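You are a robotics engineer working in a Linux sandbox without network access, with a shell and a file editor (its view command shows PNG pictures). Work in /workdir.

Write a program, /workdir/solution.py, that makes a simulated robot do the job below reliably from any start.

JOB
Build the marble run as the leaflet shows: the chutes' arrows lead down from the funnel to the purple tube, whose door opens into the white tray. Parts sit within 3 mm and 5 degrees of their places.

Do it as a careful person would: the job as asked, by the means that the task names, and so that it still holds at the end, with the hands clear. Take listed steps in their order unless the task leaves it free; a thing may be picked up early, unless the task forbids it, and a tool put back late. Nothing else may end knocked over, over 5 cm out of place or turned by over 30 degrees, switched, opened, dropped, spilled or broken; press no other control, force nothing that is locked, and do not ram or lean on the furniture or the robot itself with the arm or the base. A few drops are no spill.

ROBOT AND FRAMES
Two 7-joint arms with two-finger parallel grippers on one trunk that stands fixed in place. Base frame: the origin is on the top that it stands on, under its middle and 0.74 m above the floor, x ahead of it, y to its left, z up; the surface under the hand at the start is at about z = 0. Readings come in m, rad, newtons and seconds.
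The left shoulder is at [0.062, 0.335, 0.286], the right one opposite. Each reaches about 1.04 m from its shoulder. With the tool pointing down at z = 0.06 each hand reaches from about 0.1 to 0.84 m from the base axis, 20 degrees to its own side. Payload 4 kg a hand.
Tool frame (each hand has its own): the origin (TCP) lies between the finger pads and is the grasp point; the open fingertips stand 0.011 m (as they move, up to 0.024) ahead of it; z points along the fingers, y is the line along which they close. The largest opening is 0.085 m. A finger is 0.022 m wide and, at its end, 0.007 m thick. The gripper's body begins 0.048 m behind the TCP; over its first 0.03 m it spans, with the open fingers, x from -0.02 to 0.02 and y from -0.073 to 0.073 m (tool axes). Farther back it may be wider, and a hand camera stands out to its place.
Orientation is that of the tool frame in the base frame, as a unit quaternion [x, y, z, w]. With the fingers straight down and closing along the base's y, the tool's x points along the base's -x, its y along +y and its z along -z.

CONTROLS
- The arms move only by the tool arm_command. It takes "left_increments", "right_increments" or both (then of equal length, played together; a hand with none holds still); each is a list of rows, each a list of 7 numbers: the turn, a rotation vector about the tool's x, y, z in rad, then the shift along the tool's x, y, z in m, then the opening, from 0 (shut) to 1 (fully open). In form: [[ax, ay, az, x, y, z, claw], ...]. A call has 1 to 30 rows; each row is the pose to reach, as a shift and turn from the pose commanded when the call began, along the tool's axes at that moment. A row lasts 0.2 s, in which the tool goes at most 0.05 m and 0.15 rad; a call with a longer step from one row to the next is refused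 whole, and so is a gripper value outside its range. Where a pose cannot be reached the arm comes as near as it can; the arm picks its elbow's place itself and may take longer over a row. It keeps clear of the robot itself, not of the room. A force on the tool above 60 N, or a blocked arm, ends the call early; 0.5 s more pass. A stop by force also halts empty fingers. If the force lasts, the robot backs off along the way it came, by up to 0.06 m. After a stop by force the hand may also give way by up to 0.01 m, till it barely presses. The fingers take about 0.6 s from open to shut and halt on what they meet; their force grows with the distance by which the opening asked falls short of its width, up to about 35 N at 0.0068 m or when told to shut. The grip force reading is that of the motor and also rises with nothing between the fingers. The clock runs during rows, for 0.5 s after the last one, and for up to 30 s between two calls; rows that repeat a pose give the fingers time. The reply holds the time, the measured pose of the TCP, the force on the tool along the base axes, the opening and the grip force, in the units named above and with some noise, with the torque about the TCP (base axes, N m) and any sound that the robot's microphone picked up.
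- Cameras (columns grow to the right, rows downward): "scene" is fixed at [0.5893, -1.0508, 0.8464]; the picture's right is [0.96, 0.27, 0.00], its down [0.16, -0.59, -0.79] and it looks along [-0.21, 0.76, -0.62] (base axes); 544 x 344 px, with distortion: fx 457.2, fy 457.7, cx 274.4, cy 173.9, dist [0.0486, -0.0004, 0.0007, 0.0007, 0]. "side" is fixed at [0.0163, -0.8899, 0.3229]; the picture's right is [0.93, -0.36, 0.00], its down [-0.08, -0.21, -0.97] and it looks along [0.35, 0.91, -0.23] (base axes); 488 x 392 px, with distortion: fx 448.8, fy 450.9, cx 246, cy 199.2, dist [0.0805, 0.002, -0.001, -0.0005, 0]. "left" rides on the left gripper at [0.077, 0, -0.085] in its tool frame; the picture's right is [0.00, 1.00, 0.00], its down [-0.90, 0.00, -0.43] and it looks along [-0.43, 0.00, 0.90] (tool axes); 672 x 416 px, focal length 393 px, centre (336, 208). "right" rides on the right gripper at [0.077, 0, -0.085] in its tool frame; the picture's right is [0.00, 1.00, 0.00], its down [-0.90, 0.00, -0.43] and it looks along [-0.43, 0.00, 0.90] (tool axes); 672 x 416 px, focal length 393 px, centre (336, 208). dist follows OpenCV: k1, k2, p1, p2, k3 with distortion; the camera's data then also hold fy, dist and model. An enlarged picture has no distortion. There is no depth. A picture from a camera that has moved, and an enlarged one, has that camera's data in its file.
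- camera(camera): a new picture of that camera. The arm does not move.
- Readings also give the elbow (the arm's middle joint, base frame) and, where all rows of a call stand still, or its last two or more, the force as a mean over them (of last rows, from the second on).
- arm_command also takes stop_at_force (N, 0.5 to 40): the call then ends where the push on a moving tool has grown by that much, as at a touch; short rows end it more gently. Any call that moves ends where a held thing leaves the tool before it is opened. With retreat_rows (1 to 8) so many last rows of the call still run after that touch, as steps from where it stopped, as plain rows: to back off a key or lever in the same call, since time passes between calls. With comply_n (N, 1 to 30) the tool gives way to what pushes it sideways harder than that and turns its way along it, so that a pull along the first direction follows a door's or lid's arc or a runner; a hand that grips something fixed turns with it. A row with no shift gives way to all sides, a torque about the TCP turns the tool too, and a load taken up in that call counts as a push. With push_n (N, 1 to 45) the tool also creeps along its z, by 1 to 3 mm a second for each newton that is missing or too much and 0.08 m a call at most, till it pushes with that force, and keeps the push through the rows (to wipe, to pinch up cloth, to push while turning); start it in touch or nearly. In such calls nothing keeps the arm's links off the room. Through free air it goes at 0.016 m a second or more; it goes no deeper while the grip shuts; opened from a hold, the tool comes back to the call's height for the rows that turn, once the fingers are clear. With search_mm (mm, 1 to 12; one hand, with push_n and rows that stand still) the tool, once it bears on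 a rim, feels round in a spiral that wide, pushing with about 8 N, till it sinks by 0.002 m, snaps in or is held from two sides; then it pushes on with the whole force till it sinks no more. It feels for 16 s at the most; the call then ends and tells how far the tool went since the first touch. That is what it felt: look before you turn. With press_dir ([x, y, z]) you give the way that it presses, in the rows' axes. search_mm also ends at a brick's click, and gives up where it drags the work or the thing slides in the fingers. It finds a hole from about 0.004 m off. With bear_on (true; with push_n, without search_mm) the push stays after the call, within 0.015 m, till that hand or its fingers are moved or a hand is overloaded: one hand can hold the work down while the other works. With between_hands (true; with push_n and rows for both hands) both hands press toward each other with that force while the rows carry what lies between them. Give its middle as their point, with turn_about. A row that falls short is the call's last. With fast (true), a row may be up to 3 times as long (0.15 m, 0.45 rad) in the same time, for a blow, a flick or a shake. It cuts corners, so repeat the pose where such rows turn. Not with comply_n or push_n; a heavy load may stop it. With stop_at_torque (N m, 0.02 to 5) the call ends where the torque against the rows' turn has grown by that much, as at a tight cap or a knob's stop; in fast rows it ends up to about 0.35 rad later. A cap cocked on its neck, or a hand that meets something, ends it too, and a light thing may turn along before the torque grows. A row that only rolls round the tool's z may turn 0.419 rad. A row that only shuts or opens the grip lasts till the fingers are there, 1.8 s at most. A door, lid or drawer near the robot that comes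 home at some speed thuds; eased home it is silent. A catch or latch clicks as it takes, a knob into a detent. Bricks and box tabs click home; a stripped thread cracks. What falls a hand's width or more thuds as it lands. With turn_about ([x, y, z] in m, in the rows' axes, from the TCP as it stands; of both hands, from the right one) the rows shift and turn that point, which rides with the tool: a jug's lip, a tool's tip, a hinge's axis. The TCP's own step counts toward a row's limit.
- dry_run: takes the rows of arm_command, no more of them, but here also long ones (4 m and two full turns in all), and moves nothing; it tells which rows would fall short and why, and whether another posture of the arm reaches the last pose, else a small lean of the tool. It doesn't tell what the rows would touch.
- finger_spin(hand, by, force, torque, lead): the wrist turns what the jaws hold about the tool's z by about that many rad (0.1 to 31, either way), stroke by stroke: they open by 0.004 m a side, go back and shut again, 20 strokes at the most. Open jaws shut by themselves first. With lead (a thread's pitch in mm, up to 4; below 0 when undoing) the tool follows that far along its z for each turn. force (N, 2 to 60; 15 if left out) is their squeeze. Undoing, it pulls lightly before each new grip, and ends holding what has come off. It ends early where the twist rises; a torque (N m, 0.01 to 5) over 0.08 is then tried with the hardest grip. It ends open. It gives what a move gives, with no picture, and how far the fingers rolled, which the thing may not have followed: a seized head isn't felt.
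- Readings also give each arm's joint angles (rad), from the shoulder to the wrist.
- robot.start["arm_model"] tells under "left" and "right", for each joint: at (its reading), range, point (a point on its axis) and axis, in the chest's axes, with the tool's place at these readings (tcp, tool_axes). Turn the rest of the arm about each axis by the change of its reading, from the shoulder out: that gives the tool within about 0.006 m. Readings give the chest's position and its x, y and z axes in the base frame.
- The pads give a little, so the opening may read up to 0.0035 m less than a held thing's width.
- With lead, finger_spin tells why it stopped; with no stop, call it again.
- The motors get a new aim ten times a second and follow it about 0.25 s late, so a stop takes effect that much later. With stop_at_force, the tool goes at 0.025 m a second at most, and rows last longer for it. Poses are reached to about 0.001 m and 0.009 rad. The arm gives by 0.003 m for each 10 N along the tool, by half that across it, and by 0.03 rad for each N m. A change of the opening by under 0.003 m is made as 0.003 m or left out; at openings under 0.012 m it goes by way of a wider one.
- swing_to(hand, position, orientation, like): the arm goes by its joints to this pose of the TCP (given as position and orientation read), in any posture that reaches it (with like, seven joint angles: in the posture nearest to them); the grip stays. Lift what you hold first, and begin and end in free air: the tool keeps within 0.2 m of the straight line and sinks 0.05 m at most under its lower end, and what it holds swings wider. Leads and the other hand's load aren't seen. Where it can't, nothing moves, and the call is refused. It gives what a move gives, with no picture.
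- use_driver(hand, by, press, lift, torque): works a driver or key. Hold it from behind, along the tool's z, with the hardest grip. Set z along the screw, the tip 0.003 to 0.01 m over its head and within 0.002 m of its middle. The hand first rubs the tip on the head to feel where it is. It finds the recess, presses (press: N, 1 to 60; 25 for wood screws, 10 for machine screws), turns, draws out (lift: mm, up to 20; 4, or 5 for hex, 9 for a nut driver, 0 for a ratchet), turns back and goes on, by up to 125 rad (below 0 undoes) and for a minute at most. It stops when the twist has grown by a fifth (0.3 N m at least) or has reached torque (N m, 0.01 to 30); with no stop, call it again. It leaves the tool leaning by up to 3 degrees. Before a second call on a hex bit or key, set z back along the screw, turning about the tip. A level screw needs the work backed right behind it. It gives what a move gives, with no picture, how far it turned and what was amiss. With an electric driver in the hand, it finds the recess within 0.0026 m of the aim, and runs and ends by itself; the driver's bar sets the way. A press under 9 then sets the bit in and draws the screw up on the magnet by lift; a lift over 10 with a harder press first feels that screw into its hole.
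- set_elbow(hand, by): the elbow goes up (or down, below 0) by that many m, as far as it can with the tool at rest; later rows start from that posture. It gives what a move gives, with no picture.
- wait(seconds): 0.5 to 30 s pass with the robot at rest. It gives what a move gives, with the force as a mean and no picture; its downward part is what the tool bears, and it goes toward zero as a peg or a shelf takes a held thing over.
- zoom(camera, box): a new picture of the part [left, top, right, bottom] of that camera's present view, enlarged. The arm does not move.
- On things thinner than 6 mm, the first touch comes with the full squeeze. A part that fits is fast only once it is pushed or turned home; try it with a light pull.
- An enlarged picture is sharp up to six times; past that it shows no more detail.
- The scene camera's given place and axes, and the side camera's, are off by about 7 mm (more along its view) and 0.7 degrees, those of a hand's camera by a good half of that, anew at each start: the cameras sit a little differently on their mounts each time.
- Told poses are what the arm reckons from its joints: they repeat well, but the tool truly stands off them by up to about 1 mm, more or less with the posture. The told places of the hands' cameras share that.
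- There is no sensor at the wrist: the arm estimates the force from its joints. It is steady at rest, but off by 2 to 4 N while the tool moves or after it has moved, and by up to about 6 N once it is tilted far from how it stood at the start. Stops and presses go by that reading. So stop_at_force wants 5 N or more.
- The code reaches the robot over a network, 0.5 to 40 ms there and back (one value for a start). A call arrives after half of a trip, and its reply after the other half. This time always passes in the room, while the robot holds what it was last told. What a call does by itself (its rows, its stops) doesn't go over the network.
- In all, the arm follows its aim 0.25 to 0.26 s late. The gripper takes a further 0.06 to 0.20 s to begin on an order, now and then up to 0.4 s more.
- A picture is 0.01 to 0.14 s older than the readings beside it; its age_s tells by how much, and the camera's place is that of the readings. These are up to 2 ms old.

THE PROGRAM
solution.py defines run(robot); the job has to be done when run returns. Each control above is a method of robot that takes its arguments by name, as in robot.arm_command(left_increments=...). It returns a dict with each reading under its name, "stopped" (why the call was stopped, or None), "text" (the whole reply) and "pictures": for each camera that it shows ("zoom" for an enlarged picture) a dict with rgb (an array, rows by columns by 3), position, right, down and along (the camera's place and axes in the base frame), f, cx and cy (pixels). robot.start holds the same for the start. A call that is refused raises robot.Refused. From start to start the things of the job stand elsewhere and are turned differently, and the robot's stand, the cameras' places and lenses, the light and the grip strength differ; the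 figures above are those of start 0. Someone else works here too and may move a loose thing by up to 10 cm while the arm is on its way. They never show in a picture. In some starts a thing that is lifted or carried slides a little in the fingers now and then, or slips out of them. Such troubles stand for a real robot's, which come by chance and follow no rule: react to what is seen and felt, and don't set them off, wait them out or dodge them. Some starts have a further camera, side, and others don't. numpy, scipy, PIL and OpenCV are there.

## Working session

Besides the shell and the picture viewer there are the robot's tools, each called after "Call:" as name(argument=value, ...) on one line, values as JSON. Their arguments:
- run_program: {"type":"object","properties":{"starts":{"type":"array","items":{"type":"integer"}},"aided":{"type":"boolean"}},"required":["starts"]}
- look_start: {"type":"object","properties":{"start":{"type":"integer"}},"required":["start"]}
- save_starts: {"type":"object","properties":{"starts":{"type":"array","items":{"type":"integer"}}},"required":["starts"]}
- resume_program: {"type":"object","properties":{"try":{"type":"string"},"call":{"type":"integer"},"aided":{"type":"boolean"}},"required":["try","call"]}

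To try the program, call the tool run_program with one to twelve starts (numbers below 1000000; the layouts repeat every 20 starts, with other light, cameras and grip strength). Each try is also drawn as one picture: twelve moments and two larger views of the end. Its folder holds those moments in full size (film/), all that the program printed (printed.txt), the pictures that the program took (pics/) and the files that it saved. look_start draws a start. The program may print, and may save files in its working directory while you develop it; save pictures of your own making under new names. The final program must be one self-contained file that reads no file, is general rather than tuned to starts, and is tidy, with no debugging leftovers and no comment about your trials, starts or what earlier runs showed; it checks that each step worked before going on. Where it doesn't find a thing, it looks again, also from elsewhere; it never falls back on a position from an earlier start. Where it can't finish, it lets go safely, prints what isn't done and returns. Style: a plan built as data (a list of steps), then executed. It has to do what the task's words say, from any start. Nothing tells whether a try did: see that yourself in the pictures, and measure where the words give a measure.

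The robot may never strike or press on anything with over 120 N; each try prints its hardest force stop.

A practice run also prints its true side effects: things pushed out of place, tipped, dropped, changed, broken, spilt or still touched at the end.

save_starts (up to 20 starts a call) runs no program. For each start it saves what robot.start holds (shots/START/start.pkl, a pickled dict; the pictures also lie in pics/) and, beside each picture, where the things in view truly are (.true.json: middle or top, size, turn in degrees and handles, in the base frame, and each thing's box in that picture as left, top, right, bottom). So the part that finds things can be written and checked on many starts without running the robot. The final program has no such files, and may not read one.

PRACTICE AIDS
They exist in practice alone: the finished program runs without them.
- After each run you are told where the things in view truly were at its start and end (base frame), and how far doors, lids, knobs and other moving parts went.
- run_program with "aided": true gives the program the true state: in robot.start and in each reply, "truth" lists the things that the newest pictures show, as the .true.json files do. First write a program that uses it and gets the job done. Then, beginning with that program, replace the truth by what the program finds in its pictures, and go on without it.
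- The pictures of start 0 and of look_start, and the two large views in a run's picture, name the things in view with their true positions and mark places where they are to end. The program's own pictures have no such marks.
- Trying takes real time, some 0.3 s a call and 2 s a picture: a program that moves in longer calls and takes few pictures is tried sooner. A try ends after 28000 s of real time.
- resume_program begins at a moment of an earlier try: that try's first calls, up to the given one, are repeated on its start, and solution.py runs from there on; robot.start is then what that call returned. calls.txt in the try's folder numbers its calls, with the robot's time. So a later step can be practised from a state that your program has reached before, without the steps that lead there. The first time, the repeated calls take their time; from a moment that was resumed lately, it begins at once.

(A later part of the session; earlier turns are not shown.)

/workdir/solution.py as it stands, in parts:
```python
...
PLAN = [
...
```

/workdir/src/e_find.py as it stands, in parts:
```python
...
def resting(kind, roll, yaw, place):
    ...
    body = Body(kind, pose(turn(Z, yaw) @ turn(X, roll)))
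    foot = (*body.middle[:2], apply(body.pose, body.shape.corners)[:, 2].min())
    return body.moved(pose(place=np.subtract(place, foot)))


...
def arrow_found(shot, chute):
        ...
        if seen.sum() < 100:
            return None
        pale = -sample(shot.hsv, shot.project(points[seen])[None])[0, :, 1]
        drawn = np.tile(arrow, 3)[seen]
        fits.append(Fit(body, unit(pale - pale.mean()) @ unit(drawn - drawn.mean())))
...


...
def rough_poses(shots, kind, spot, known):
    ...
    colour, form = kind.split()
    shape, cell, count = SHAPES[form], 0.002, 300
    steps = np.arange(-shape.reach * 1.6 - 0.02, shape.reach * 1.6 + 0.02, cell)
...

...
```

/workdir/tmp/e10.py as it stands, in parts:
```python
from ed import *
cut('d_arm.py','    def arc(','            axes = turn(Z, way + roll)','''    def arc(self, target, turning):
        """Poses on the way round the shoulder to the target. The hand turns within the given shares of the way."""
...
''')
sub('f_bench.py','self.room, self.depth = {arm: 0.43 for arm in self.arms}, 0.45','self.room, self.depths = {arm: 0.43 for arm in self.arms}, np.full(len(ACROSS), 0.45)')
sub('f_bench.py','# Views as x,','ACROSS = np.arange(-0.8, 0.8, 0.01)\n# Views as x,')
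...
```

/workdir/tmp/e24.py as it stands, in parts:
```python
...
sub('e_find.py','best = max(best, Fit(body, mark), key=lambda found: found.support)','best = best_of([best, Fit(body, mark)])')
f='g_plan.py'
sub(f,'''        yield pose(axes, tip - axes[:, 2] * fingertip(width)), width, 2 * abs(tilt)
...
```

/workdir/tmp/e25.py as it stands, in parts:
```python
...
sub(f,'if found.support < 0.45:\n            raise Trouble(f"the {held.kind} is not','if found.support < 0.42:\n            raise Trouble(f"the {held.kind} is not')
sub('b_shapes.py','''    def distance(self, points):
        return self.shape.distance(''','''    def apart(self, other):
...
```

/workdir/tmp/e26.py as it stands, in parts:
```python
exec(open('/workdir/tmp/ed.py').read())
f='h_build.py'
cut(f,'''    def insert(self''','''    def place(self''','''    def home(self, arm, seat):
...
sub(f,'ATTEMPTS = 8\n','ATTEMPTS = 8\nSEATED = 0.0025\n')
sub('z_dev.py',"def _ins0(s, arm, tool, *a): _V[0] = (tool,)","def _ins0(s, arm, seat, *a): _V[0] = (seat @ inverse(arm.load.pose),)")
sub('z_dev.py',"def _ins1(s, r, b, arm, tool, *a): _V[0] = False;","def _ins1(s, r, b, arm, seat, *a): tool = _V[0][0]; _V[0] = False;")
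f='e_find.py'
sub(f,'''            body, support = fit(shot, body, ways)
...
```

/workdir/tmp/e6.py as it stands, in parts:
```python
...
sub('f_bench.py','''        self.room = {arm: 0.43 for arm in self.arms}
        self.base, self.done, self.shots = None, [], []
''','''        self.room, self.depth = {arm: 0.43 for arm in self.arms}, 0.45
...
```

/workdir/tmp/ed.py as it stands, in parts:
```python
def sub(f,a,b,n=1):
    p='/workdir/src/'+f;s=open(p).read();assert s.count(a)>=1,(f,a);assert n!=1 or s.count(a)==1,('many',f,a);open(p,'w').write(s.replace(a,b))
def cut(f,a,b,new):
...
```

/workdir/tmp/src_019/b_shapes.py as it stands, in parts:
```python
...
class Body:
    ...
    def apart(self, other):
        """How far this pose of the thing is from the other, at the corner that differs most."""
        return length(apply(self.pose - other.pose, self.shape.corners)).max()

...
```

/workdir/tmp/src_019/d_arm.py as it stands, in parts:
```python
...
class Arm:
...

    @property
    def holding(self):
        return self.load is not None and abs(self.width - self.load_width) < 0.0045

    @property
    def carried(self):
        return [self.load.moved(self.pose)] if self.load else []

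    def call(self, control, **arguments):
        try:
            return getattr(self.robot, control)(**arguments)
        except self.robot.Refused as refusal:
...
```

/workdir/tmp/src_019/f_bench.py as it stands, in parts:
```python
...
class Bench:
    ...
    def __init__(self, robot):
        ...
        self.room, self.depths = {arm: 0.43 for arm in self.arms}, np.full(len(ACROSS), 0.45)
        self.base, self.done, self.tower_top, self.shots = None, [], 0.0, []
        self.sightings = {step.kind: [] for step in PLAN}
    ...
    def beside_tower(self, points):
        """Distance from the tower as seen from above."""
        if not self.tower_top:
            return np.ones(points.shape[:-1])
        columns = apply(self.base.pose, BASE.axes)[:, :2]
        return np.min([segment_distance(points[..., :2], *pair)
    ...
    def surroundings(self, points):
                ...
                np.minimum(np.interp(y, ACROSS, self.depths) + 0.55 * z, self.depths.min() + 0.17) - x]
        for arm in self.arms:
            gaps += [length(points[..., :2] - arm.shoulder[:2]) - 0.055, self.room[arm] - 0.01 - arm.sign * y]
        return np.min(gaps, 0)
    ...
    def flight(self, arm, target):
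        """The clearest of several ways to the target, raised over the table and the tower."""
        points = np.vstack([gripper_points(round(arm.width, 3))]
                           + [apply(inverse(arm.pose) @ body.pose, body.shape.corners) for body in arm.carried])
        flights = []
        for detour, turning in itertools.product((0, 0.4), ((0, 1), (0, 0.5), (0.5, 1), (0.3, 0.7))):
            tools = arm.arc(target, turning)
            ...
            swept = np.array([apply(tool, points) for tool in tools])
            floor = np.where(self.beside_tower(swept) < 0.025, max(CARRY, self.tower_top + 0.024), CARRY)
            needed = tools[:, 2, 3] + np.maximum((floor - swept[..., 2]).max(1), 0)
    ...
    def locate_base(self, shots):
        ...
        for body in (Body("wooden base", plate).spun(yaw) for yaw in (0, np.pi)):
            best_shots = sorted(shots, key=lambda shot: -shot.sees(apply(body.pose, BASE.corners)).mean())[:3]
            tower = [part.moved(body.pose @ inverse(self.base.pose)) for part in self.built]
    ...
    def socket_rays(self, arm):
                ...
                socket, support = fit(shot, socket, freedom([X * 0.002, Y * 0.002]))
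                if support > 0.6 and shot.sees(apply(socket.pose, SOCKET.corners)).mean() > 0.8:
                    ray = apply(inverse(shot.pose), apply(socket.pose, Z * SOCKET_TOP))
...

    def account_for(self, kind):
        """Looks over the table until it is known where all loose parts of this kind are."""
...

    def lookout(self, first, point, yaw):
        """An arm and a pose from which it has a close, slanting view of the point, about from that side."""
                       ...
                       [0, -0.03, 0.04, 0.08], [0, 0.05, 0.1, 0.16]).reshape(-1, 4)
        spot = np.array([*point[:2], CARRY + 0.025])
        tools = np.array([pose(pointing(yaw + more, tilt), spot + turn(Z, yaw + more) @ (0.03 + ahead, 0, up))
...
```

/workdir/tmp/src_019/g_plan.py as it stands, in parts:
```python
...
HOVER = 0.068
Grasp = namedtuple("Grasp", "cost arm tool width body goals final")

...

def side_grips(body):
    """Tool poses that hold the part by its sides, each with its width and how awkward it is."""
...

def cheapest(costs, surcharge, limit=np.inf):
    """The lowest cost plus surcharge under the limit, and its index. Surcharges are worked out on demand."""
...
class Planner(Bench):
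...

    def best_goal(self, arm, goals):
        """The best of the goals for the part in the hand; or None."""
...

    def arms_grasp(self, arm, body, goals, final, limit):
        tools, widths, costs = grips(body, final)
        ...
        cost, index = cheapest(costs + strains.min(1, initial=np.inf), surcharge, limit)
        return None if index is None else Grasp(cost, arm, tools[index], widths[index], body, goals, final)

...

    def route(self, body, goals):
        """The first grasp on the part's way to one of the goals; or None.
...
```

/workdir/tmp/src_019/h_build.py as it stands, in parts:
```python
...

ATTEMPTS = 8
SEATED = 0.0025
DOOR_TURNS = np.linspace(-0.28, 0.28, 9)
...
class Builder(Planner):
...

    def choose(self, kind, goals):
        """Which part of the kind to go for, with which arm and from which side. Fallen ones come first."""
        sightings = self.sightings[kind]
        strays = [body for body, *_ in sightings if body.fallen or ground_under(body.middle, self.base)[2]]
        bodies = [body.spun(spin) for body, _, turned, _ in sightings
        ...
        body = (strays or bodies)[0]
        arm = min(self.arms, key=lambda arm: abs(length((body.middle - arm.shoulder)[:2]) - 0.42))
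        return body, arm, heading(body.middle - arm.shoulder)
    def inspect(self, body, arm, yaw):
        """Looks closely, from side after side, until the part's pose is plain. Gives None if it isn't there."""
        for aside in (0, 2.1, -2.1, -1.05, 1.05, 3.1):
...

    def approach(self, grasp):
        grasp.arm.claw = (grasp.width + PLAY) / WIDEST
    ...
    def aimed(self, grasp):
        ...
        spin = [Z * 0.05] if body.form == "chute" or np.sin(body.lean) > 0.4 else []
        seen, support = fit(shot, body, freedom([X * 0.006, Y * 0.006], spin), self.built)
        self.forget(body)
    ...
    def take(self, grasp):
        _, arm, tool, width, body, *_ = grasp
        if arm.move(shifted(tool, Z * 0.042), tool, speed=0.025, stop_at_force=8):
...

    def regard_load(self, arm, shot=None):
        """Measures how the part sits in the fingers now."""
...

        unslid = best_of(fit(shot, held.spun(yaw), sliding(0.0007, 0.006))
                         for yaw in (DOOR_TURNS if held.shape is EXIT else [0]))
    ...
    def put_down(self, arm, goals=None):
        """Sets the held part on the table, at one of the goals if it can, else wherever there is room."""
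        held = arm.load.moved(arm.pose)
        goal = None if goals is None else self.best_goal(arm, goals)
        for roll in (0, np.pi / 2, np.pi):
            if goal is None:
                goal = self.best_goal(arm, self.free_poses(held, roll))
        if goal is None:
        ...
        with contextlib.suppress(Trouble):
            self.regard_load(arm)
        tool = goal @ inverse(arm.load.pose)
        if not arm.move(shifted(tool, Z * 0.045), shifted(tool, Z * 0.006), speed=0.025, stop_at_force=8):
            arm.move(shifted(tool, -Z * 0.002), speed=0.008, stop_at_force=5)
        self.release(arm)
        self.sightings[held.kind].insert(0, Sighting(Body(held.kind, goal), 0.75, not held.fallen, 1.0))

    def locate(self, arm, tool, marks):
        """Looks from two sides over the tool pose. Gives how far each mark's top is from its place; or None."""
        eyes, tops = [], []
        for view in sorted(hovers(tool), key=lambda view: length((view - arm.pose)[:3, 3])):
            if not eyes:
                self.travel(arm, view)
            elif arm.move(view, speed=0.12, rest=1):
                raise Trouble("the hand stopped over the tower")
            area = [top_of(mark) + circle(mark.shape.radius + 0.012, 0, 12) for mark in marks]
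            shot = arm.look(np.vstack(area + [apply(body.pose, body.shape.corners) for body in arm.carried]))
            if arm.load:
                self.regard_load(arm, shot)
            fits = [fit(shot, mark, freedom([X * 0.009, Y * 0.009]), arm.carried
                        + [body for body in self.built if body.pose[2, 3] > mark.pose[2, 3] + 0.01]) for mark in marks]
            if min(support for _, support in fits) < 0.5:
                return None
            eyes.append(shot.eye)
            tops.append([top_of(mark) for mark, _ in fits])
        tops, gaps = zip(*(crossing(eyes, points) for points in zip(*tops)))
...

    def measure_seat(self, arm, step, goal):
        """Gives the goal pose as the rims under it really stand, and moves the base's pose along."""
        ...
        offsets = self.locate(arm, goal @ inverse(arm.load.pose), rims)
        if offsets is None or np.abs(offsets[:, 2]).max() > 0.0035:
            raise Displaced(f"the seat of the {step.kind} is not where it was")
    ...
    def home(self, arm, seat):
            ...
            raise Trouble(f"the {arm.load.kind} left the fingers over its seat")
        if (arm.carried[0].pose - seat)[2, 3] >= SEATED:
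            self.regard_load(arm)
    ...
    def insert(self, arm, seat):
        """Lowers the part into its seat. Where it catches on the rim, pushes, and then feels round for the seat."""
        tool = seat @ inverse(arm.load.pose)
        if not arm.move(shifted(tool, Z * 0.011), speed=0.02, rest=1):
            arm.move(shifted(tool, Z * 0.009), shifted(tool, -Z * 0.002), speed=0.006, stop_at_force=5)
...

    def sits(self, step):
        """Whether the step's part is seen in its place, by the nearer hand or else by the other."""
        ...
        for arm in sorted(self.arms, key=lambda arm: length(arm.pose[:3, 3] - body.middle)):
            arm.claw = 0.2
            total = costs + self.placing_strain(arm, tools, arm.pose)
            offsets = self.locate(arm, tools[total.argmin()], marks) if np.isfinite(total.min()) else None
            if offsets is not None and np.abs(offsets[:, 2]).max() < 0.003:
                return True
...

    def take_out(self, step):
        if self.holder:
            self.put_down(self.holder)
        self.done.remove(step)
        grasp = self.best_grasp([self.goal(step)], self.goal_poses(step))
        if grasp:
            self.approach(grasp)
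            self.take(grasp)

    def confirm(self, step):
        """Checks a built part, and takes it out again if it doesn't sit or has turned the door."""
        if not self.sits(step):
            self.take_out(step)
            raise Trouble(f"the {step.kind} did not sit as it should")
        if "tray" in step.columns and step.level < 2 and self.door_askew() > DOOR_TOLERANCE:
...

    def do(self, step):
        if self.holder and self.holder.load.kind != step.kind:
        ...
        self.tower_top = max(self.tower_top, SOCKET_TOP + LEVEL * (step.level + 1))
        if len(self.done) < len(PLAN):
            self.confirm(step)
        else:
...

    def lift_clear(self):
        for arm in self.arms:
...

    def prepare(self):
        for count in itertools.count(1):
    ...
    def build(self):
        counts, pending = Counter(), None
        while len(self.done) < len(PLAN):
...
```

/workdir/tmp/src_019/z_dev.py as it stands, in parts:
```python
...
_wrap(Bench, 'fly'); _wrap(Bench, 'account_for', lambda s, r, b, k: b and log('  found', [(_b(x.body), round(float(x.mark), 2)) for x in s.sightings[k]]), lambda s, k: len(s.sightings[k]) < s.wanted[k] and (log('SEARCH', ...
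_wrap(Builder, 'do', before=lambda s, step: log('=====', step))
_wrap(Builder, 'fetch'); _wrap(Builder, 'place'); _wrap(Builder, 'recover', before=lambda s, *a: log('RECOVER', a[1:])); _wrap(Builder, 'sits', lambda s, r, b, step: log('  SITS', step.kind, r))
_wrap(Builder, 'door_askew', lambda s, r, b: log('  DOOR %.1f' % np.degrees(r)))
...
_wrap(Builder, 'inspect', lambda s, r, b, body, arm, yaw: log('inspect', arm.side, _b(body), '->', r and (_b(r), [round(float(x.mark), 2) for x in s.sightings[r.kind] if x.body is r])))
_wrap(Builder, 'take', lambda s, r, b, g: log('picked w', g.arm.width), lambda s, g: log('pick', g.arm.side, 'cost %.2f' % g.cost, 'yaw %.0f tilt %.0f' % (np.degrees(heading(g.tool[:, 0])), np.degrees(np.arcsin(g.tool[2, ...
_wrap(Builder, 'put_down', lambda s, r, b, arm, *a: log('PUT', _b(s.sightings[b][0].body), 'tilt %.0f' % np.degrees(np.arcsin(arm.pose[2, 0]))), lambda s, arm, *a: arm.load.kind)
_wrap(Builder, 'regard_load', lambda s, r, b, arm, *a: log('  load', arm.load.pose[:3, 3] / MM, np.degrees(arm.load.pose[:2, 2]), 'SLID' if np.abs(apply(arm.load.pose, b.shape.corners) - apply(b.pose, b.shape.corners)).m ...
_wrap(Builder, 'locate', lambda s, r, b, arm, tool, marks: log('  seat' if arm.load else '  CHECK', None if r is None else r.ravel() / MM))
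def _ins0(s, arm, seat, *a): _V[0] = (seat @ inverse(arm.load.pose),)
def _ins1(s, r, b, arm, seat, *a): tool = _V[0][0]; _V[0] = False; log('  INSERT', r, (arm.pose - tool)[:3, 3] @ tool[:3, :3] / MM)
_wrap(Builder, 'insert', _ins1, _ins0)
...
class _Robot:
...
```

```bash
cd /workdir && cat > tmp/e1.py <<'EOF'
import sys; sys.path.insert(0,'/workdir/tmp')
from ed import *
sub('e_find.py','SHAPES[form], 0.002, 300','SHAPES[form], 0.003, 300')
# bench
f='f_bench.py'
sub(f,'self.base, self.done, self.tower_top, self.shots = None, [], 0.0, []','self.base, self.done, self.shots = None, [], []')
sub(f,'''    @property
    def wanted(self):''','''    @property
    def tower_top(self):
        return SOCKET_TOP + LEVEL * max((step.level + 1 for step in self.done), default=0)

    @property
    def wanted(self):''')
sub(f,'''        if not self.tower_top:
            return np.ones(points.shape[:-1])
''','')
sub(f,'''        flights = []
''','''        flights, over_tower = [], max(CARRY, self.tower_top + (0.024 if arm.load else 0.055))
''')
sub(f,'max(CARRY, self.tower_top + 0.024), CARRY)','over_tower, CARRY)')
sub(f,'spot = np.array([*point[:2], CARRY + 0.025])','spot = np.array([*point[:2], max(CARRY + 0.025, point[2] + 0.1)])')
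cut(f,'    def account_for(self, kind):','    def lookout(','')
s=open('/workdir/src/'+f).read().rstrip('\n')+'''

    def handier(self, point):
        return min(self.arms, key=lambda arm: abs(length((point - arm.shoulder)[:2]) - 0.42))

    def pictures_round(self, point):
        first = self.handier(point)
        for aside in (-2.5, -1.25, 0, 1.25, 2.5):
            arm, view = self.lookout(first, point, heading(point - first.shoulder) + aside)
            arm.claw = 1.0
            self.travel(arm, view)
            yield arm, arm.look()

    def standing(self, kind):
        """The sightings of this kind that plainly stand on the table."""
        return [sighting for sighting in self.sightings[kind] if sighting.mark > 0.72 and sighting.body.stands]

    def track_down(self, kind, shots):
        """Looks from all round at places with more of the part's colour than is explained. Gives the part or None."""
        known = [self.base, *self.built, *(body for other in self.sightings for body, *_ in self.standing(other))]
        places = grid(np.arange(0, 0.7, 0.01), ACROSS, np.arange(0.008, self.tower_top + 0.06, 0.01))
        likely = (self.surroundings(places) > -0.02) & ((places[..., 2] < 0.05) | (self.beside_tower(places) < 0.04))

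        def votes(shots):
            return likely * ndimage.gaussian_filter(colour_votes(shots, places, kind.split()[0], known), 0.8)

        for _ in range(3):
            if votes(shots).max() < 0.5:
                break
            spot = places.reshape(-1, 3)[votes(shots).argmax()]
            close = [shot for _, shot in self.pictures_round(spot)]
            near = votes(close + shots) * (length(places - spot) < 2 * SHAPES[kind.split()[1]].reach)
            body, support = sight_jointly(close, kind, places[near >= 0.6 * near.max()].mean(0), known)
            if support > 0.5:
                return body
            likely &= length(places - spot) > 0.06
        return None

    def account_for(self, kind):
        """Looks about until all loose parts of this kind are known. Gives one that has gone astray, if any has."""
        if len(self.sightings[kind]) >= self.wanted[kind]:
            return None
        shots, tower = [], apply(self.base.pose, BASE.axes.mean(0) + Z * self.tower_top)
        for pictures in (self.pictures(SURVEY), self.pictures_round(tower), self.pictures(WIDER_SURVEY)):
            for _, shot in pictures:
                shots.append(shot)
                self.absorb(shot)
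                if len(self.standing(kind)) >= self.wanted[kind]:
                    return None
            body = self.track_down(kind, shots)
            if body:
                self.sightings[kind] = [Sighting(body, 0.75, body.round, 1.0)] + self.standing(kind)
                return None if body.stands else body
        if not self.sightings[kind]:
            raise Trouble(f"no {kind} is to be seen")
        return None


'''
open('/workdir/src/'+f,'w').write(s)
sub('b_shapes.py','''    @property
    def round(self):''','''    @property
    def stands(self):
        """Whether it is upright on the table itself."""
        return self.lean < 0.1 and self.pose[2, 3] < 0.005

    @property
    def corners(self):
        return apply(self.pose, self.shape.corners)

    @property
    def round(self):''')
for g in ('e_find.py','g_plan.py','h_build.py'):
    sub(g,'apply(body.pose, body.shape.corners)','body.corners',0)
sub(f,'apply(body.pose, BASE.corners)','body.corners')
sub(f,'apply(socket.pose, SOCKET.corners)','socket.corners')
sub(f,'''np.vstack([gripper_points(round(arm.width, 3))]
                           + [apply(inverse(arm.pose) @ body.pose, body.shape.corners) for body in arm.carried])''','''np.vstack([gripper_points(round(arm.width, 3))] + ([arm.load.corners] if arm.load else []))''')
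sub('b_shapes.py','length(apply(self.pose - other.pose, self.shape.corners)).max()','length(self.corners - other.corners).max()')
sub('d_arm.py','return [self.load.moved(self.pose)] if self.load else []','return self.load.moved(self.pose)')
# planner
f='g_plan.py'
cut(f,'def side_grips(body):','def cheapest(','''def across_grips(body, yaws):
    """Those tool axes, each with its tilt, whose fingers close square to the part's axis."""
    options = [(pointing(yaw, tilt), abs(tilt)) for yaw, tilt in itertools.product(yaws, TILTS)]
    return [(axes, tilt) for axes, tilt in options if abs(axes[:, 1] @ body.pose[:3, 2]) < 0.2]


def side_grips(body, final):
    """Grips on the part's sides: tool axes, the fingertips' place, the width and how awkward it is."""
    width, height, full = HOLDS[body.form]
    door_in_view = final and body.shape is EXIT
    if door_in_view:
        yaws = heading(-body.pose[:, 0]) + np.linspace(-0.5, 0.5, 5)
    elif body.form == "chute":
        yaws = [] if body.fallen else heading(body.pose[:, 0]) + YAWS[::12]
    else:
        yaws = heading(body.pose[:, 2]) + YAWS
    floor = body.corners[:, 2].min() + (0.003 if body.fallen else 0.0095)
    depths = [full] if final or body.stands else [full, 0.003, 0, -0.003]
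    for (axes, tilt), (shallow, past) in itertools.product(across_grips(body, yaws), enumerate(depths)):
        tip = apply(body.pose, Z * height) + axes[:, 2] * past
        tip[2] = max(tip[2], floor + 0.011 * np.sin(tilt))
        yield axes, tip, width, 2 * tilt + 1.5 * shallow + 3 * door_in_view * (axes[:, 1] @ body.pose[:3, 0]) ** 2


def end_grips(chute):
    """Grips on a chute's mouth or spigot. With these it can also be rolled over."""
    yaw = heading(chute.pose[:, 2 if np.sin(chute.lean) > 0.2 else 1])
    for end, (axes, tilt) in itertools.product(CHUTE.axes, across_grips(chute, yaw + YAWS[::12])):
        *aside, up = axes[:, 2] @ chute.pose[:3, :3]
        slant = 0.011 * length(aside)
        width, height = (0.036, 0.033 + slant) if up < 0.1 else (0.0294, 0.007 - slant)
        yield axes, apply(chute.pose, end + (*np.multiply(aside, 0.009), height)), width, 1 + 2 * tilt


def lengthwise_grips(tube):
    """Grips on both ends of a tube that lies."""
    for aside, tilt in itertools.product((-1, 1), TILTS):
        axes = pointing(heading(tube.pose[:, 2]) + aside * np.pi / 2, tilt)
        yield axes, tube.middle + axes[:, 2] * 0.012, TUBE.height, 2 + 2 * abs(tilt)


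def grips(body, final=True):
    """Tool poses, widths and costs of the part's grips. A final grip is one with which it can be built in."""
    found = list(side_grips(body, final))
    if body.form == "chute" and not final:
        found += end_grips(body)
    if body.form == "tube" and abs(np.cos(body.lean)) < 0.15:
        found += lengthwise_grips(body)
    rows = [(pose(axes, tip - axes[:, 2] * fingertip(width)), width, cost) for axes, tip, width, cost in found]
    return [np.array(column) for column in zip(*rows)]


''')
cut(f,'    def best_goal(self','    def arms_grasp(','''    def best_goal(self, grasp):
        """The best of the grasp's goals; or None."""
        tools, others = grasp.goals @ inverse(grasp.body.pose) @ grasp.tool, self.neighbours(grasp.body)
        _, index = cheapest(self.placing_strain(grasp.arm, tools, grasp.tool),
                            lambda index: self.placing_crowding(tools[index], grasp.width, others))
        return None if index is None else grasp.goals[index]

''')
sub(f,'Grasp = namedtuple("Grasp", "cost arm tool width body goals final")','Grasp = namedtuple("Grasp", "arm tool width body goals final cost", defaults=(False, 0.0))')
sub(f,'Grasp(cost, arm, tools[index], widths[index], body, goals, final)','Grasp(arm, tools[index], widths[index], body, goals, final, cost)')
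cut(f,'    def route(self, body, goals):',None,'''    def covered(self, body):
        """Whether the tower is in the way of lifting the part."""
        raised = body.corners + Z * np.arange(0.025, 0.2, 0.012)[:, None, None]
        return any(part.distance(raised).min() < -0.001 for part in self.built)

    def route(self, body, goals, astray=False):
        """The first grasp on the part's way to one of the goals; or None.

        Where no arm can do it well in one go, the part is set down in between, and a fallen
        part is turned a quarter toward upright each time."""
        if self.covered(body):
            return None
        direct = None if astray or body.fallen else self.best_grasp([body], goals)
        if direct and direct.cost < 2.6:
            return direct
        for roll in [0, np.pi / 2, np.pi][:1 + body.fallen + (body.lean > 2.5)]:
            goals = self.stopovers(body, roll, goals)
            grasp = self.best_grasp([body], goals, final=False)
            if grasp and not (direct and direct.cost < grasp.cost + 0.8):
                return grasp
        return direct


''')
# builder
f='h_build.py'
sub(f,'ATTEMPTS = 8\nSEATED = 0.0025','ROUNDS = 16  # of look, act and check that one step may take\nSEATED = 0.0023')
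sub(f,'if body.fallen or ground_under(body.middle, self.base)[2]]','if not body.stands]')
sub(f,'arm = min(self.arms, key=lambda arm: abs(length((body.middle - arm.shoulder)[:2]) - 0.42))','arm = self.handier(body.middle)')
sub(f,''' until the part's pose is plain. Gives None if it isn't there."""''',''' until the part's pose is plain."""''')
cut(f,'''        return None

    def fetch(self, step):''','    def approach(','''        raise Trouble(f"the {body.kind} is not plain to see where it was")

''')
sub(f,'spin), self.built)','spin), [self.base, *self.built])')
sub(f,'_, arm, tool, width, body, *_ = grasp','arm, tool, width, body, *_ = grasp')
cut(f,'    def regard_load(self','        unslid = ','''    def regard_load(self, arm):
        """Measures how the part sits in the fingers now."""
        shot = arm.look(apply(arm.carried.pose, arm.load.shape.corners * 1.3 - Z * 0.006))
        held = arm.load.moved(shot.tool)
        across, axis = shot.tool[:3, 1], held.pose[:3, 2]
        spin = [axis * {CHUTE: 0.006, EXIT: 0.05}[held.shape]] if not held.round else []

        def sliding(by, tipping):
            return freedom([np.cross(across, Z) * (0.0025 + by), across * 0.002, Z * by], [across * tipping] + spin)

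''')
cut(f,'        held = arm.load.moved(arm.pose)\n        goal = None','        if goal is None:\n            raise Trouble(f"there is no room','''        held = arm.carried
        grasp = functools.partial(Grasp, arm, arm.pose, arm.load_width, held)
        goal = None if goals is None else self.best_goal(grasp(goals))
        for roll in (0, np.pi / 2, np.pi):
            if goal is None:
                goal = self.best_goal(grasp(self.free_poses(held, roll)))
''')
cut(f,'            area = [top_of(mark)','            if min(support for','''            shot = arm.look(np.vstack([top_of(mark) + circle(mark.shape.radius + 0.025, 0, 12) for mark in marks]))
            fits = [fit(shot, mark, freedom([X * 0.009, Y * 0.009]),
                        [body for body in self.built if body.pose[2, 3] > mark.pose[2, 3] + 0.01]) for mark in marks]
''')
cut(f,'    def measure_seat(','        if offsets is None or np.abs','''    def measure_seat(self, step, grasp):
        """Gives the goal pose as the rims under it really stand, and moves the base's pose along."""
        goal, rims = self.best_goal(grasp), list(self.rims_under(step))
        offsets = self.locate(grasp.arm, goal @ inverse(grasp.body.pose) @ grasp.tool, rims)
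''')
sub(f,'''        eyes, tops = [], []
''','''        arm.claw, eyes, tops = 0.2, [], []
''')
sub(f,'''            arm.claw = 0.2
''','')
sub(f,'arm.carried[0].pose','arm.carried.pose',0)
cut(f,'        tool = seat @ inverse(arm.load.pose)\n        if not arm.move(shifted(tool, Z * 0.011)','    def sits(','''        self.regard_load(arm)
        if self.best_goal(Grasp(arm, arm.pose, arm.load_width - 0.004, arm.carried, seat[None])) is None:
            raise Trouble(f"the {arm.load.kind} can't be set in its place as it is held")
        tool = seat @ inverse(arm.load.pose)
        if not arm.move(shifted(tool, Z * 0.022), shifted(tool, Z * 0.011), speed=0.03, rest=1):
            arm.move(shifted(tool, Z * 0.009), shifted(tool, -Z * 0.002), speed=0.006, stop_at_force=5)
        for feeling in ({}, {"search_mm": 2}, {"search_mm": 3}, {"search_mm": 5}):
            if self.home(arm, seat):
                return
            arm.command([arm.pose] * (2 if feeling else 8), push_n=8, press_dir=(-arm.pose[2, :3]).tolist(), **feeling)
        if not self.home(arm, seat):
            raise Trouble(f"the {arm.load.kind} did not go into its seat")

    def place(self, arm, seat):
        """Sets the held part in its seat. One that slips out right over it may well have landed there."""
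        try:
            self.travel(arm, shifted(seat @ inverse(arm.load.pose), Z * 0.04))
            self.insert(arm, seat)
        except Trouble:
            arm.move(shifted(arm.pose, Z * 0.01))
            if arm.holding or length((arm.carried.pose - seat)[:2, 3]) > 0.015:
                raise
        self.release(arm)

''')
sub(f,'if offsets is not None and np.abs(offsets[:, 2]).max() < 0.003:','if offsets is not None and (np.abs(offsets) < (0.004, 0.004, SEATED)).all():')
cut(f,'    def take_out(self','    def confirm(','''    def take_out(self, step):
        grasp = self.best_grasp([self.goal(step)], self.goal_poses(step))
        self.done.remove(step)
        if grasp is None:
            raise Trouble(f"no hand can take the {step.kind} off the tower")
        self.take(self.aimed(grasp))
        self.put_down(grasp.arm)

''')
sub(f,'''        grasp = self.best_grasp([self.goal(step)], self.goal_poses(step))
        self.done.remove(step)
''','''        self.done.remove(step)
        grasp = self.best_grasp([self.goal(step)], self.goal_poses(step))
''')
sub(f,'''        """Checks a built part, and takes it out again if it doesn't sit or has turned the door."""
        if not self.sits(step):
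            self.take_out(step)
            raise Trouble(f"the {step.kind} did not sit as it should")''','''        """Checks a built part. Its step is to be done again if it doesn't sit or has turned the door."""
        if not self.sits(step):
            self.done.remove(step)
            raise Trouble(f"the {step.kind} does not sit in its place")''')
cut(f,'    def do(self, step):','        if len(self.done) < len(PLAN):\n            self.confirm','''    def make_room(self, body):
        """Moves the nearest loose part away from the body, or else takes the last part off the tower."""
        for other in sorted(self.neighbours(body), key=lambda other: other.distance(body.corners).min()):
            if other.distance(body.corners).min() < 0.02:
                grasp = self.route(other, self.free_poses(other, 0), astray=True)
                if grasp:
                    self.take(self.aimed(grasp))
                    return self.put_down(grasp.arm, grasp.goals)
        if not self.done or self.beside_tower(body.corners).min() > 0.06:
            raise Trouble(f"no hand can take the {body.kind} where it is")
        return self.take_out(self.done[-1])

    def find_grasp(self, step):
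        stray, goals = self.account_for(step.kind), self.goal_poses(step)
        body = stray or self.inspect(*self.choose(step.kind, goals))
        for cleared in range(len(PLAN)):
            grasp = self.route(body, goals, astray=bool(stray or cleared))
            if grasp:
                return grasp
            self.make_room(body)
        raise Trouble(f"there is no getting at the {body.kind}")

    def advance(self, step):
        """Builds the step's part in, or first sets it down where it can be taken well."""
        grasp = self.find_grasp(step)
        if not grasp.final:
            self.take(self.aimed(grasp))
            self.put_down(grasp.arm, grasp.goals)
            return
        seat = self.measure_seat(step, grasp)
        self.take(self.aimed(grasp))
        self.place(grasp.arm, seat)
        self.done.append(step)
''')
cut(f,'    def lift_clear(self):','    def prepare(','''    def let_go(self):
        """Lifts the hands clear, and puts down what they still hold."""
        for arm in self.arms:
            if arm.holding:
                arm.move(shifted(arm.pose, Z * 0.03), speed=0.08)
            if arm.holding:
                self.put_down(arm)
            elif arm.load or arm.pose[2, 3] < 0.35:
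                self.release(arm)

    def recover(self, trouble, count):
        """Gets into a state from which the step can be tried again."""
        self.let_go()
        if isinstance(trouble, Displaced):
            if not self.locate_base([shot for _, shot in self.pictures(SURVEY)]):
                raise Trouble("the base is not to be seen")
            if count > 2:
                self.review()

''')
cut(f,'        counts, pending = Counter(), None','        for arm in self.arms:\n            with contextlib','''        rounds, pending = Counter(), None
        while len(self.done) < len(PLAN):
            step = next(step for step in PLAN if step not in self.done)
            rounds[step] += 1
            if rounds[step] > ROUNDS:
                raise Trouble(f"the {step.kind} has been tried too often")
            try:
                trouble, pending = pending, None
                if trouble:
                    self.recover(trouble, rounds[step])
                else:
                    self.advance(step)
            except Trouble as trouble:
                print(f"Trying again, as {trouble}.")
                pending = trouble

    def stand_back(self):
        with contextlib.suppress(Trouble):
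            self.let_go()
''')
sub(f,'ROUNDS = 16','ROUNDS = 30')
cut(f,'    @property\n    def holder(self):','    def choose(','')
# dev
f='z_dev.py'
sub(f,"_wrap(Builder, 'do',","_wrap(Builder, 'advance',")
sub(f,"_wrap(Builder, 'fetch');","_wrap(Builder, 'find_grasp'); _wrap(Builder, 'make_room', before=lambda s, b: log('ROOM', _b(b)));")
sub(f,"lambda s, g: log('pick', g.arm.side,","lambda s, g: log('pick', g.arm.side,",1)
sub(f,"np.degrees(np.arcsin(g.tool[2, 0])))))\n_wrap(Builder, 'put_down'","np.degrees(np.arcsin(g.tool[2, 0]))), '' if g.final else 'via w %.0f tip %s' % (g.width / MM, (apply(inverse(g.body.pose) @ g.tool, Z * fingertip(g.width)) / MM).round())))\n_wrap(Builder, 'put_down'")
sub(f,"'  seat' if arm.load else '  CHECK'","'  seat' if any(x.name == 'measure_seat' for x in _tb.extract_stack()) else '  CHECK'")
cut(f,'def _ins0(','def _cmd(','''def _ins0(s, arm, seat, *a): _V[0] = (seat,)
def _ins1(s, r, b, arm, seat, *a): tool = _V[0][0] @ inverse(arm.load.pose); _V[0] = False; log('  INSERT', (arm.pose - tool)[:3, 3] @ tool[:3, :3] / MM)
_wrap(Builder, 'insert', _ins1, _ins0)
_wrap(Builder, 'release', before=lambda *a: _V.__setitem__(0, False))
def _tag(s, r, b, *a): r.tag = (_S['n'], s.side, s.width)
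_wrap(Arm, 'look', _tag)
import pickle as _pk
_sj = sight_jointly
def sight_jointly(shots, kind, spot, known):
    r = _sj(shots, kind, spot, known); log('STRAY', _b(r.body), '%.2f' % r.support, 'spot', spot / MM)
    _pk.dump(([x.tag for x in shots], kind, spot, [(b.kind, b.pose) for b in known], r.body.pose, r.support), open('stray_%d.pkl' % _S['n'], 'wb'))
    return r
_INJ = {'p': 0.45, 'left': None, 'dice': None}
def _arm_drop(s, g):
    if _INJ['dice'] is None: _INJ['dice'] = np.random.default_rng(int(abs(g.arm.mount[0, 3]) * 1e9))
    _INJ['left'] = int(_INJ['dice'].integers(5, 32)) if g.final and _INJ['dice'].random() < _INJ['p'] else None
    _INJ['arm'] = g.arm
_wrap(Builder, 'take', before=_arm_drop)
def _inject(v, kw):
    key = _INJ['arm'].side + '_increments'; rows = kw[key]; k = _INJ['left']
    if k >= len(rows): _INJ['left'] -= len(rows); return v(**kw)
    _INJ['left'] = None; claw = rows[0][6]
    o = v(**{key: (rows[:k] + [r[:6] + [min(1, claw + 0.15)] for r in (rows + rows[-1:] * 3)[k:k + 3]])[:30]})
    _S['n'] += 1; o = v(**{key: [[0] * 6 + [claw]] * 2}); o['stopped'] = 'the held thing left the tool'
    log('DROP', _INJ['arm'].load.kind, o[_INJ['arm'].side + '_position']); return o
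''')
sub(f,"if _V[0]: log('    cmd', (s.pose - _V[0][0])[:3, 3] @ _V[0][0][:3, :3] / MM","if _V[0] and s.load: log('    cmd', (s.carried.pose - _V[0][0])[:3, 3] @ s.pose[:3, :3] / MM")
sub(f,"o = v(**kw); _S['t']","o = _inject(v, kw) if k == 'arm_command' and _INJ['left'] is not None and _INJ['arm'].load and _INJ['arm'].claw * WIDEST < _INJ['arm'].load_width and len(kw) == 1 else v(**kw); _S['t']")
EOF
python3 tmp/e1.py && ./mk.sh && python3 -m pyflakes solution.py 2>&1 | head; cat tmp/plan.py tmp/fl.py
```

```text
1891 solution.py
python3.13: No module named pyflakes
from dv import *
from multiprocessing import Pool
def setup(s):
    class R: start=pickle.load(open(f'shots/{s}/start.pkl','rb'))
    b=Builder(R);T=tbodies(s);b.base=[x for x in T if x.form=='base'][0]
    J=[t for t in truth(s) if t['name']=='jupiter ball'];J=J[0]['centre'] if J else (.421,-.275 if s in(5,17) else -.375)
    b.room={b.arms[0]:J[1]+1,b.arms[1]:.73};Lf=[t['centre'] for t in truth(s) if t['name']=='marble run leaflet'] or [{3:(.66,.1),4:(.56,.05),5:(.59,.22),10:(.664,.181),13:(.652,.055),17:(.645,.118)}[s]];b.depths=np.where(abs(ACROSS-Lf[0][1])<.23,Lf[0][0]-.1,.66)
    b.doubt=lambda p:1.0*((p[...,0]>np.interp(p[...,1],ACROSS,b.depths)+.3*p[...,2])|(p[...,1]<J[1]+.06)|(p[...,1]>J[1]+1))
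    for a in b.arms: a.pose=b.parking(a);a.joints=a.posture(a.pose)
    for x in T:
        if x.form!='base': b.sightings[x.kind].append(Sighting(x,1,True,1))
    return b
def done(b,st): b.done.append(st);b.tower_top=SOCKET_TOP + LEVEL * (st.level + 1)
def show(g): return '%s%d/%.1f'%(g.arm.side[0].upper(),round(np.degrees(np.arcsin(g.tool[2,0]))),g.cost)
def chain(b,body,goals):
    o=''
    for _ in range(5):
        g=b.route(body,goals);b.forget(body)
        if g is None: return o+'**FAIL**'
        o+=show(g)
        if g.goals is goals: return o
        a=g.arm;p=a.pose;a.pose=g.tool;a.load=body.moved(inverse(g.tool));a.load_width=g.width
        q=b.best_goal(a,g.goals);o+='>%d(%.2f,%.2f)'%(round(np.degrees(np.arcsin((q@inverse(a.load.pose))[2,0]))),*q[:2,3]);body=Body(body.kind,q);a.pose=p;a.load=None
def one(s):
    b=setup(s);out=[];t=time.time()
    for st in PLAN:
        goals=b.goal_poses(st);body,arm,yaw=b.choose(st.kind,goals)
        try: b.lookout(arm,body.middle,yaw);e=''
        except Trouble: e='NOLOOK'
        out.append(st.kind[0]+chain(b,body,goals)+e);done(b,st)
    return '%d %.0fs '%(s,time.time()-t)+' '.join(out)
if __name__=='__main__':
    for l in Pool(2).map(one,[int(a) for a in sys.argv[1:]] or range(20)): print(l)
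from plan import *
import dv
def one(s,setup=setup,steps=PLAN):
    b=setup(s);out=[];tag=['']
    def move(arm,*T,**k):
        T=np.array([arm.pose,*T]);o=b.other(arm);P=gripper_points(arm.width)
        if arm.load: P=np.vstack([P,apply(arm.load.pose,arm.load.shape.corners)])
        sw=np.array([apply(t,P) for t in T]);lw=arm.leeway(T).min()
        g=b.surroundings(sw).min()
        oh=length(sw[::2,::9,None]-apply(o.pose,gripper_points(WIDEST))[::9]).min()
        if lw<.02 or g<.015 or oh<.05:
            J=arm.posture(T);j=np.minimum(J-JOINT_LOW,JOINT_HIGH-J).min(0).argmin()+1
            out.append('\n   %s %s lw %.2f(q%d) gap %.3f other %.2f'%(tag[0],arm.side,lw,j,g,oh))
        arm.pose=T[-1];arm.joints=arm.posture(arm.pose)
    Arm.move=move;Arm.raise_elbow=lambda a:None
    for st in steps:
        goals=b.goal_poses(st)
        for _ in range(5):
            body,a,yaw=b.choose(st.kind,goals);a,v=b.lookout(a,body.middle,yaw);tag[0]=st.kind+' look';a.width=.05;b.travel(a,v)
            g=b.route(body,goals);b.forget(body)
            if g is None: out.append('**FAIL**');break
            a=g.arm;tag[0]=st.kind+' approach';b.approach(g);a.pose=g.tool;a.load=body.moved(inverse(g.tool));a.load_width=a.width=g.width;a.move(shifted(g.tool,Z*.06))
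            q=b.best_goal(a,g.goals);t=q@inverse(a.load.pose);tag[0]=st.kind+' carry'
            if g.cost>2.6 or not g.final: out.append(st.kind[0]+show(g)+('' if g.final else '>%d'%round(np.degrees(np.arcsin(t[2,0])))))
            if g.final:
                h=sorted(hovers(t),key=lambda v:length((v-a.pose)[:3,3]));b.travel(a,h[0]);a.move(h[1]);a.load=None;break
            b.travel(a,shifted(t,Z*.055));a.load=None;b.sightings[st.kind].insert(0,Sighting(Body(st.kind,q),1,True,1))
        done(b,st)
    return '%d '%s+' '.join(out)
if __name__=='__main__':
    for l in Pool(2).map(one,[int(a) for a in sys.argv[1:]] or range(20)): print(l)
```

```bash
cd /workdir && cat > tmp/e1.py <<'EOF'
import sys; sys.path.insert(0,'/workdir/tmp')
from ed import *
f='h_build.py'
sub(f,'''        if self.best_goal(Grasp(arm, arm.pose, arm.load_width - 0.004, arm.carried, seat[None])) is None:
            raise Trouble(f"the {arm.load.kind} can't be set in its place as it is held")''','''        if arm.carried.lean > 0.2:
            raise Trouble(f"the {arm.load.kind} has turned too far in the fingers")''')
sub(f,'self.route(other, self.free_poses(other, 0), astray=True)','self.route(other, self.goal_poses(self.next_step(other.kind)), astray=True)')
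sub(f,'step = next(step for step in PLAN if step not in self.done)','step = self.next_step()')
sub('f_bench.py','''    @property
    def built(self):''','''    def next_step(self, kind=None):
        return next(step for step in PLAN if step not in self.done and kind in (None, step.kind))

    @property
    def built(self):''')
EOF
python3 tmp/e1.py && ./mk.sh
sed -i 's/;b.tower_top=SOCKET_TOP + LEVEL \* (st.level + 1)//; s/b.best_goal(a,g.goals)/b.best_goal(g)/' tmp/plan.py
python3 - <<'EOF'
s=open('/workdir/tmp/fl.py').read()
s=s.replace("b.best_goal(a,g.goals)","b.best_goal(g)")
s=s.replace("a=g.arm;tag[0]=st.kind+' approach'","a=g.arm\n            if g.final: tag[0]=st.kind+' measure';h=sorted(hovers(b.best_goal(g)@inverse(body.pose)@g.tool),key=lambda v:length((v-a.pose)[:3,3]));b.travel(a,h[0]);a.move(h[1])\n            tag[0]=st.kind+' approach'")
s=s.replace("h=sorted(hovers(t),key=lambda v:length((v-a.pose)[:3,3]));b.travel(a,h[0]);a.move(h[1]);a.load=None;break","b.travel(a,shifted(t,Z*.04));a.load=None;break")
open('/workdir/tmp/fl.py','w').write(s)
EOF
nproc; time python3 tmp/fl.py
```

```text
1894 solution.py
2
0 
1 
2 
3 
4 
5 tR-36/4.1
6 
   yellow tube carry right lw 0.52(q6) gap 0.012 other 0.25 
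   green chute look right lw 0.54(q2) gap 0.012 other 0.25 
   yellow tube carry right lw 0.48(q6) gap 0.011 other 0.25 
   blue chute look right lw 0.54(q2) gap 0.011 other 0.24 bL-24/2.4>-24
7 
8 
9 
   blue chute approach right lw 0.48(q4) gap 0.012 other 0.16 
   blue chute approach right lw 0.81(q4) gap 0.012 other 0.20 
   blue chute carry right lw 0.63(q4) gap 0.012 other 0.15
10 
11 
12 
   blue chute approach left lw 0.09(q4) gap 0.014 other 0.58 
   blue chute carry left lw 0.13(q4) gap 0.014 other 0.32
13 
14 
15 bL-24/2.7>-24
16 
17 bL-45/2.7
18 
19 
real	0m36.321s
user	1m4.585s
sys	0m3.949s
```

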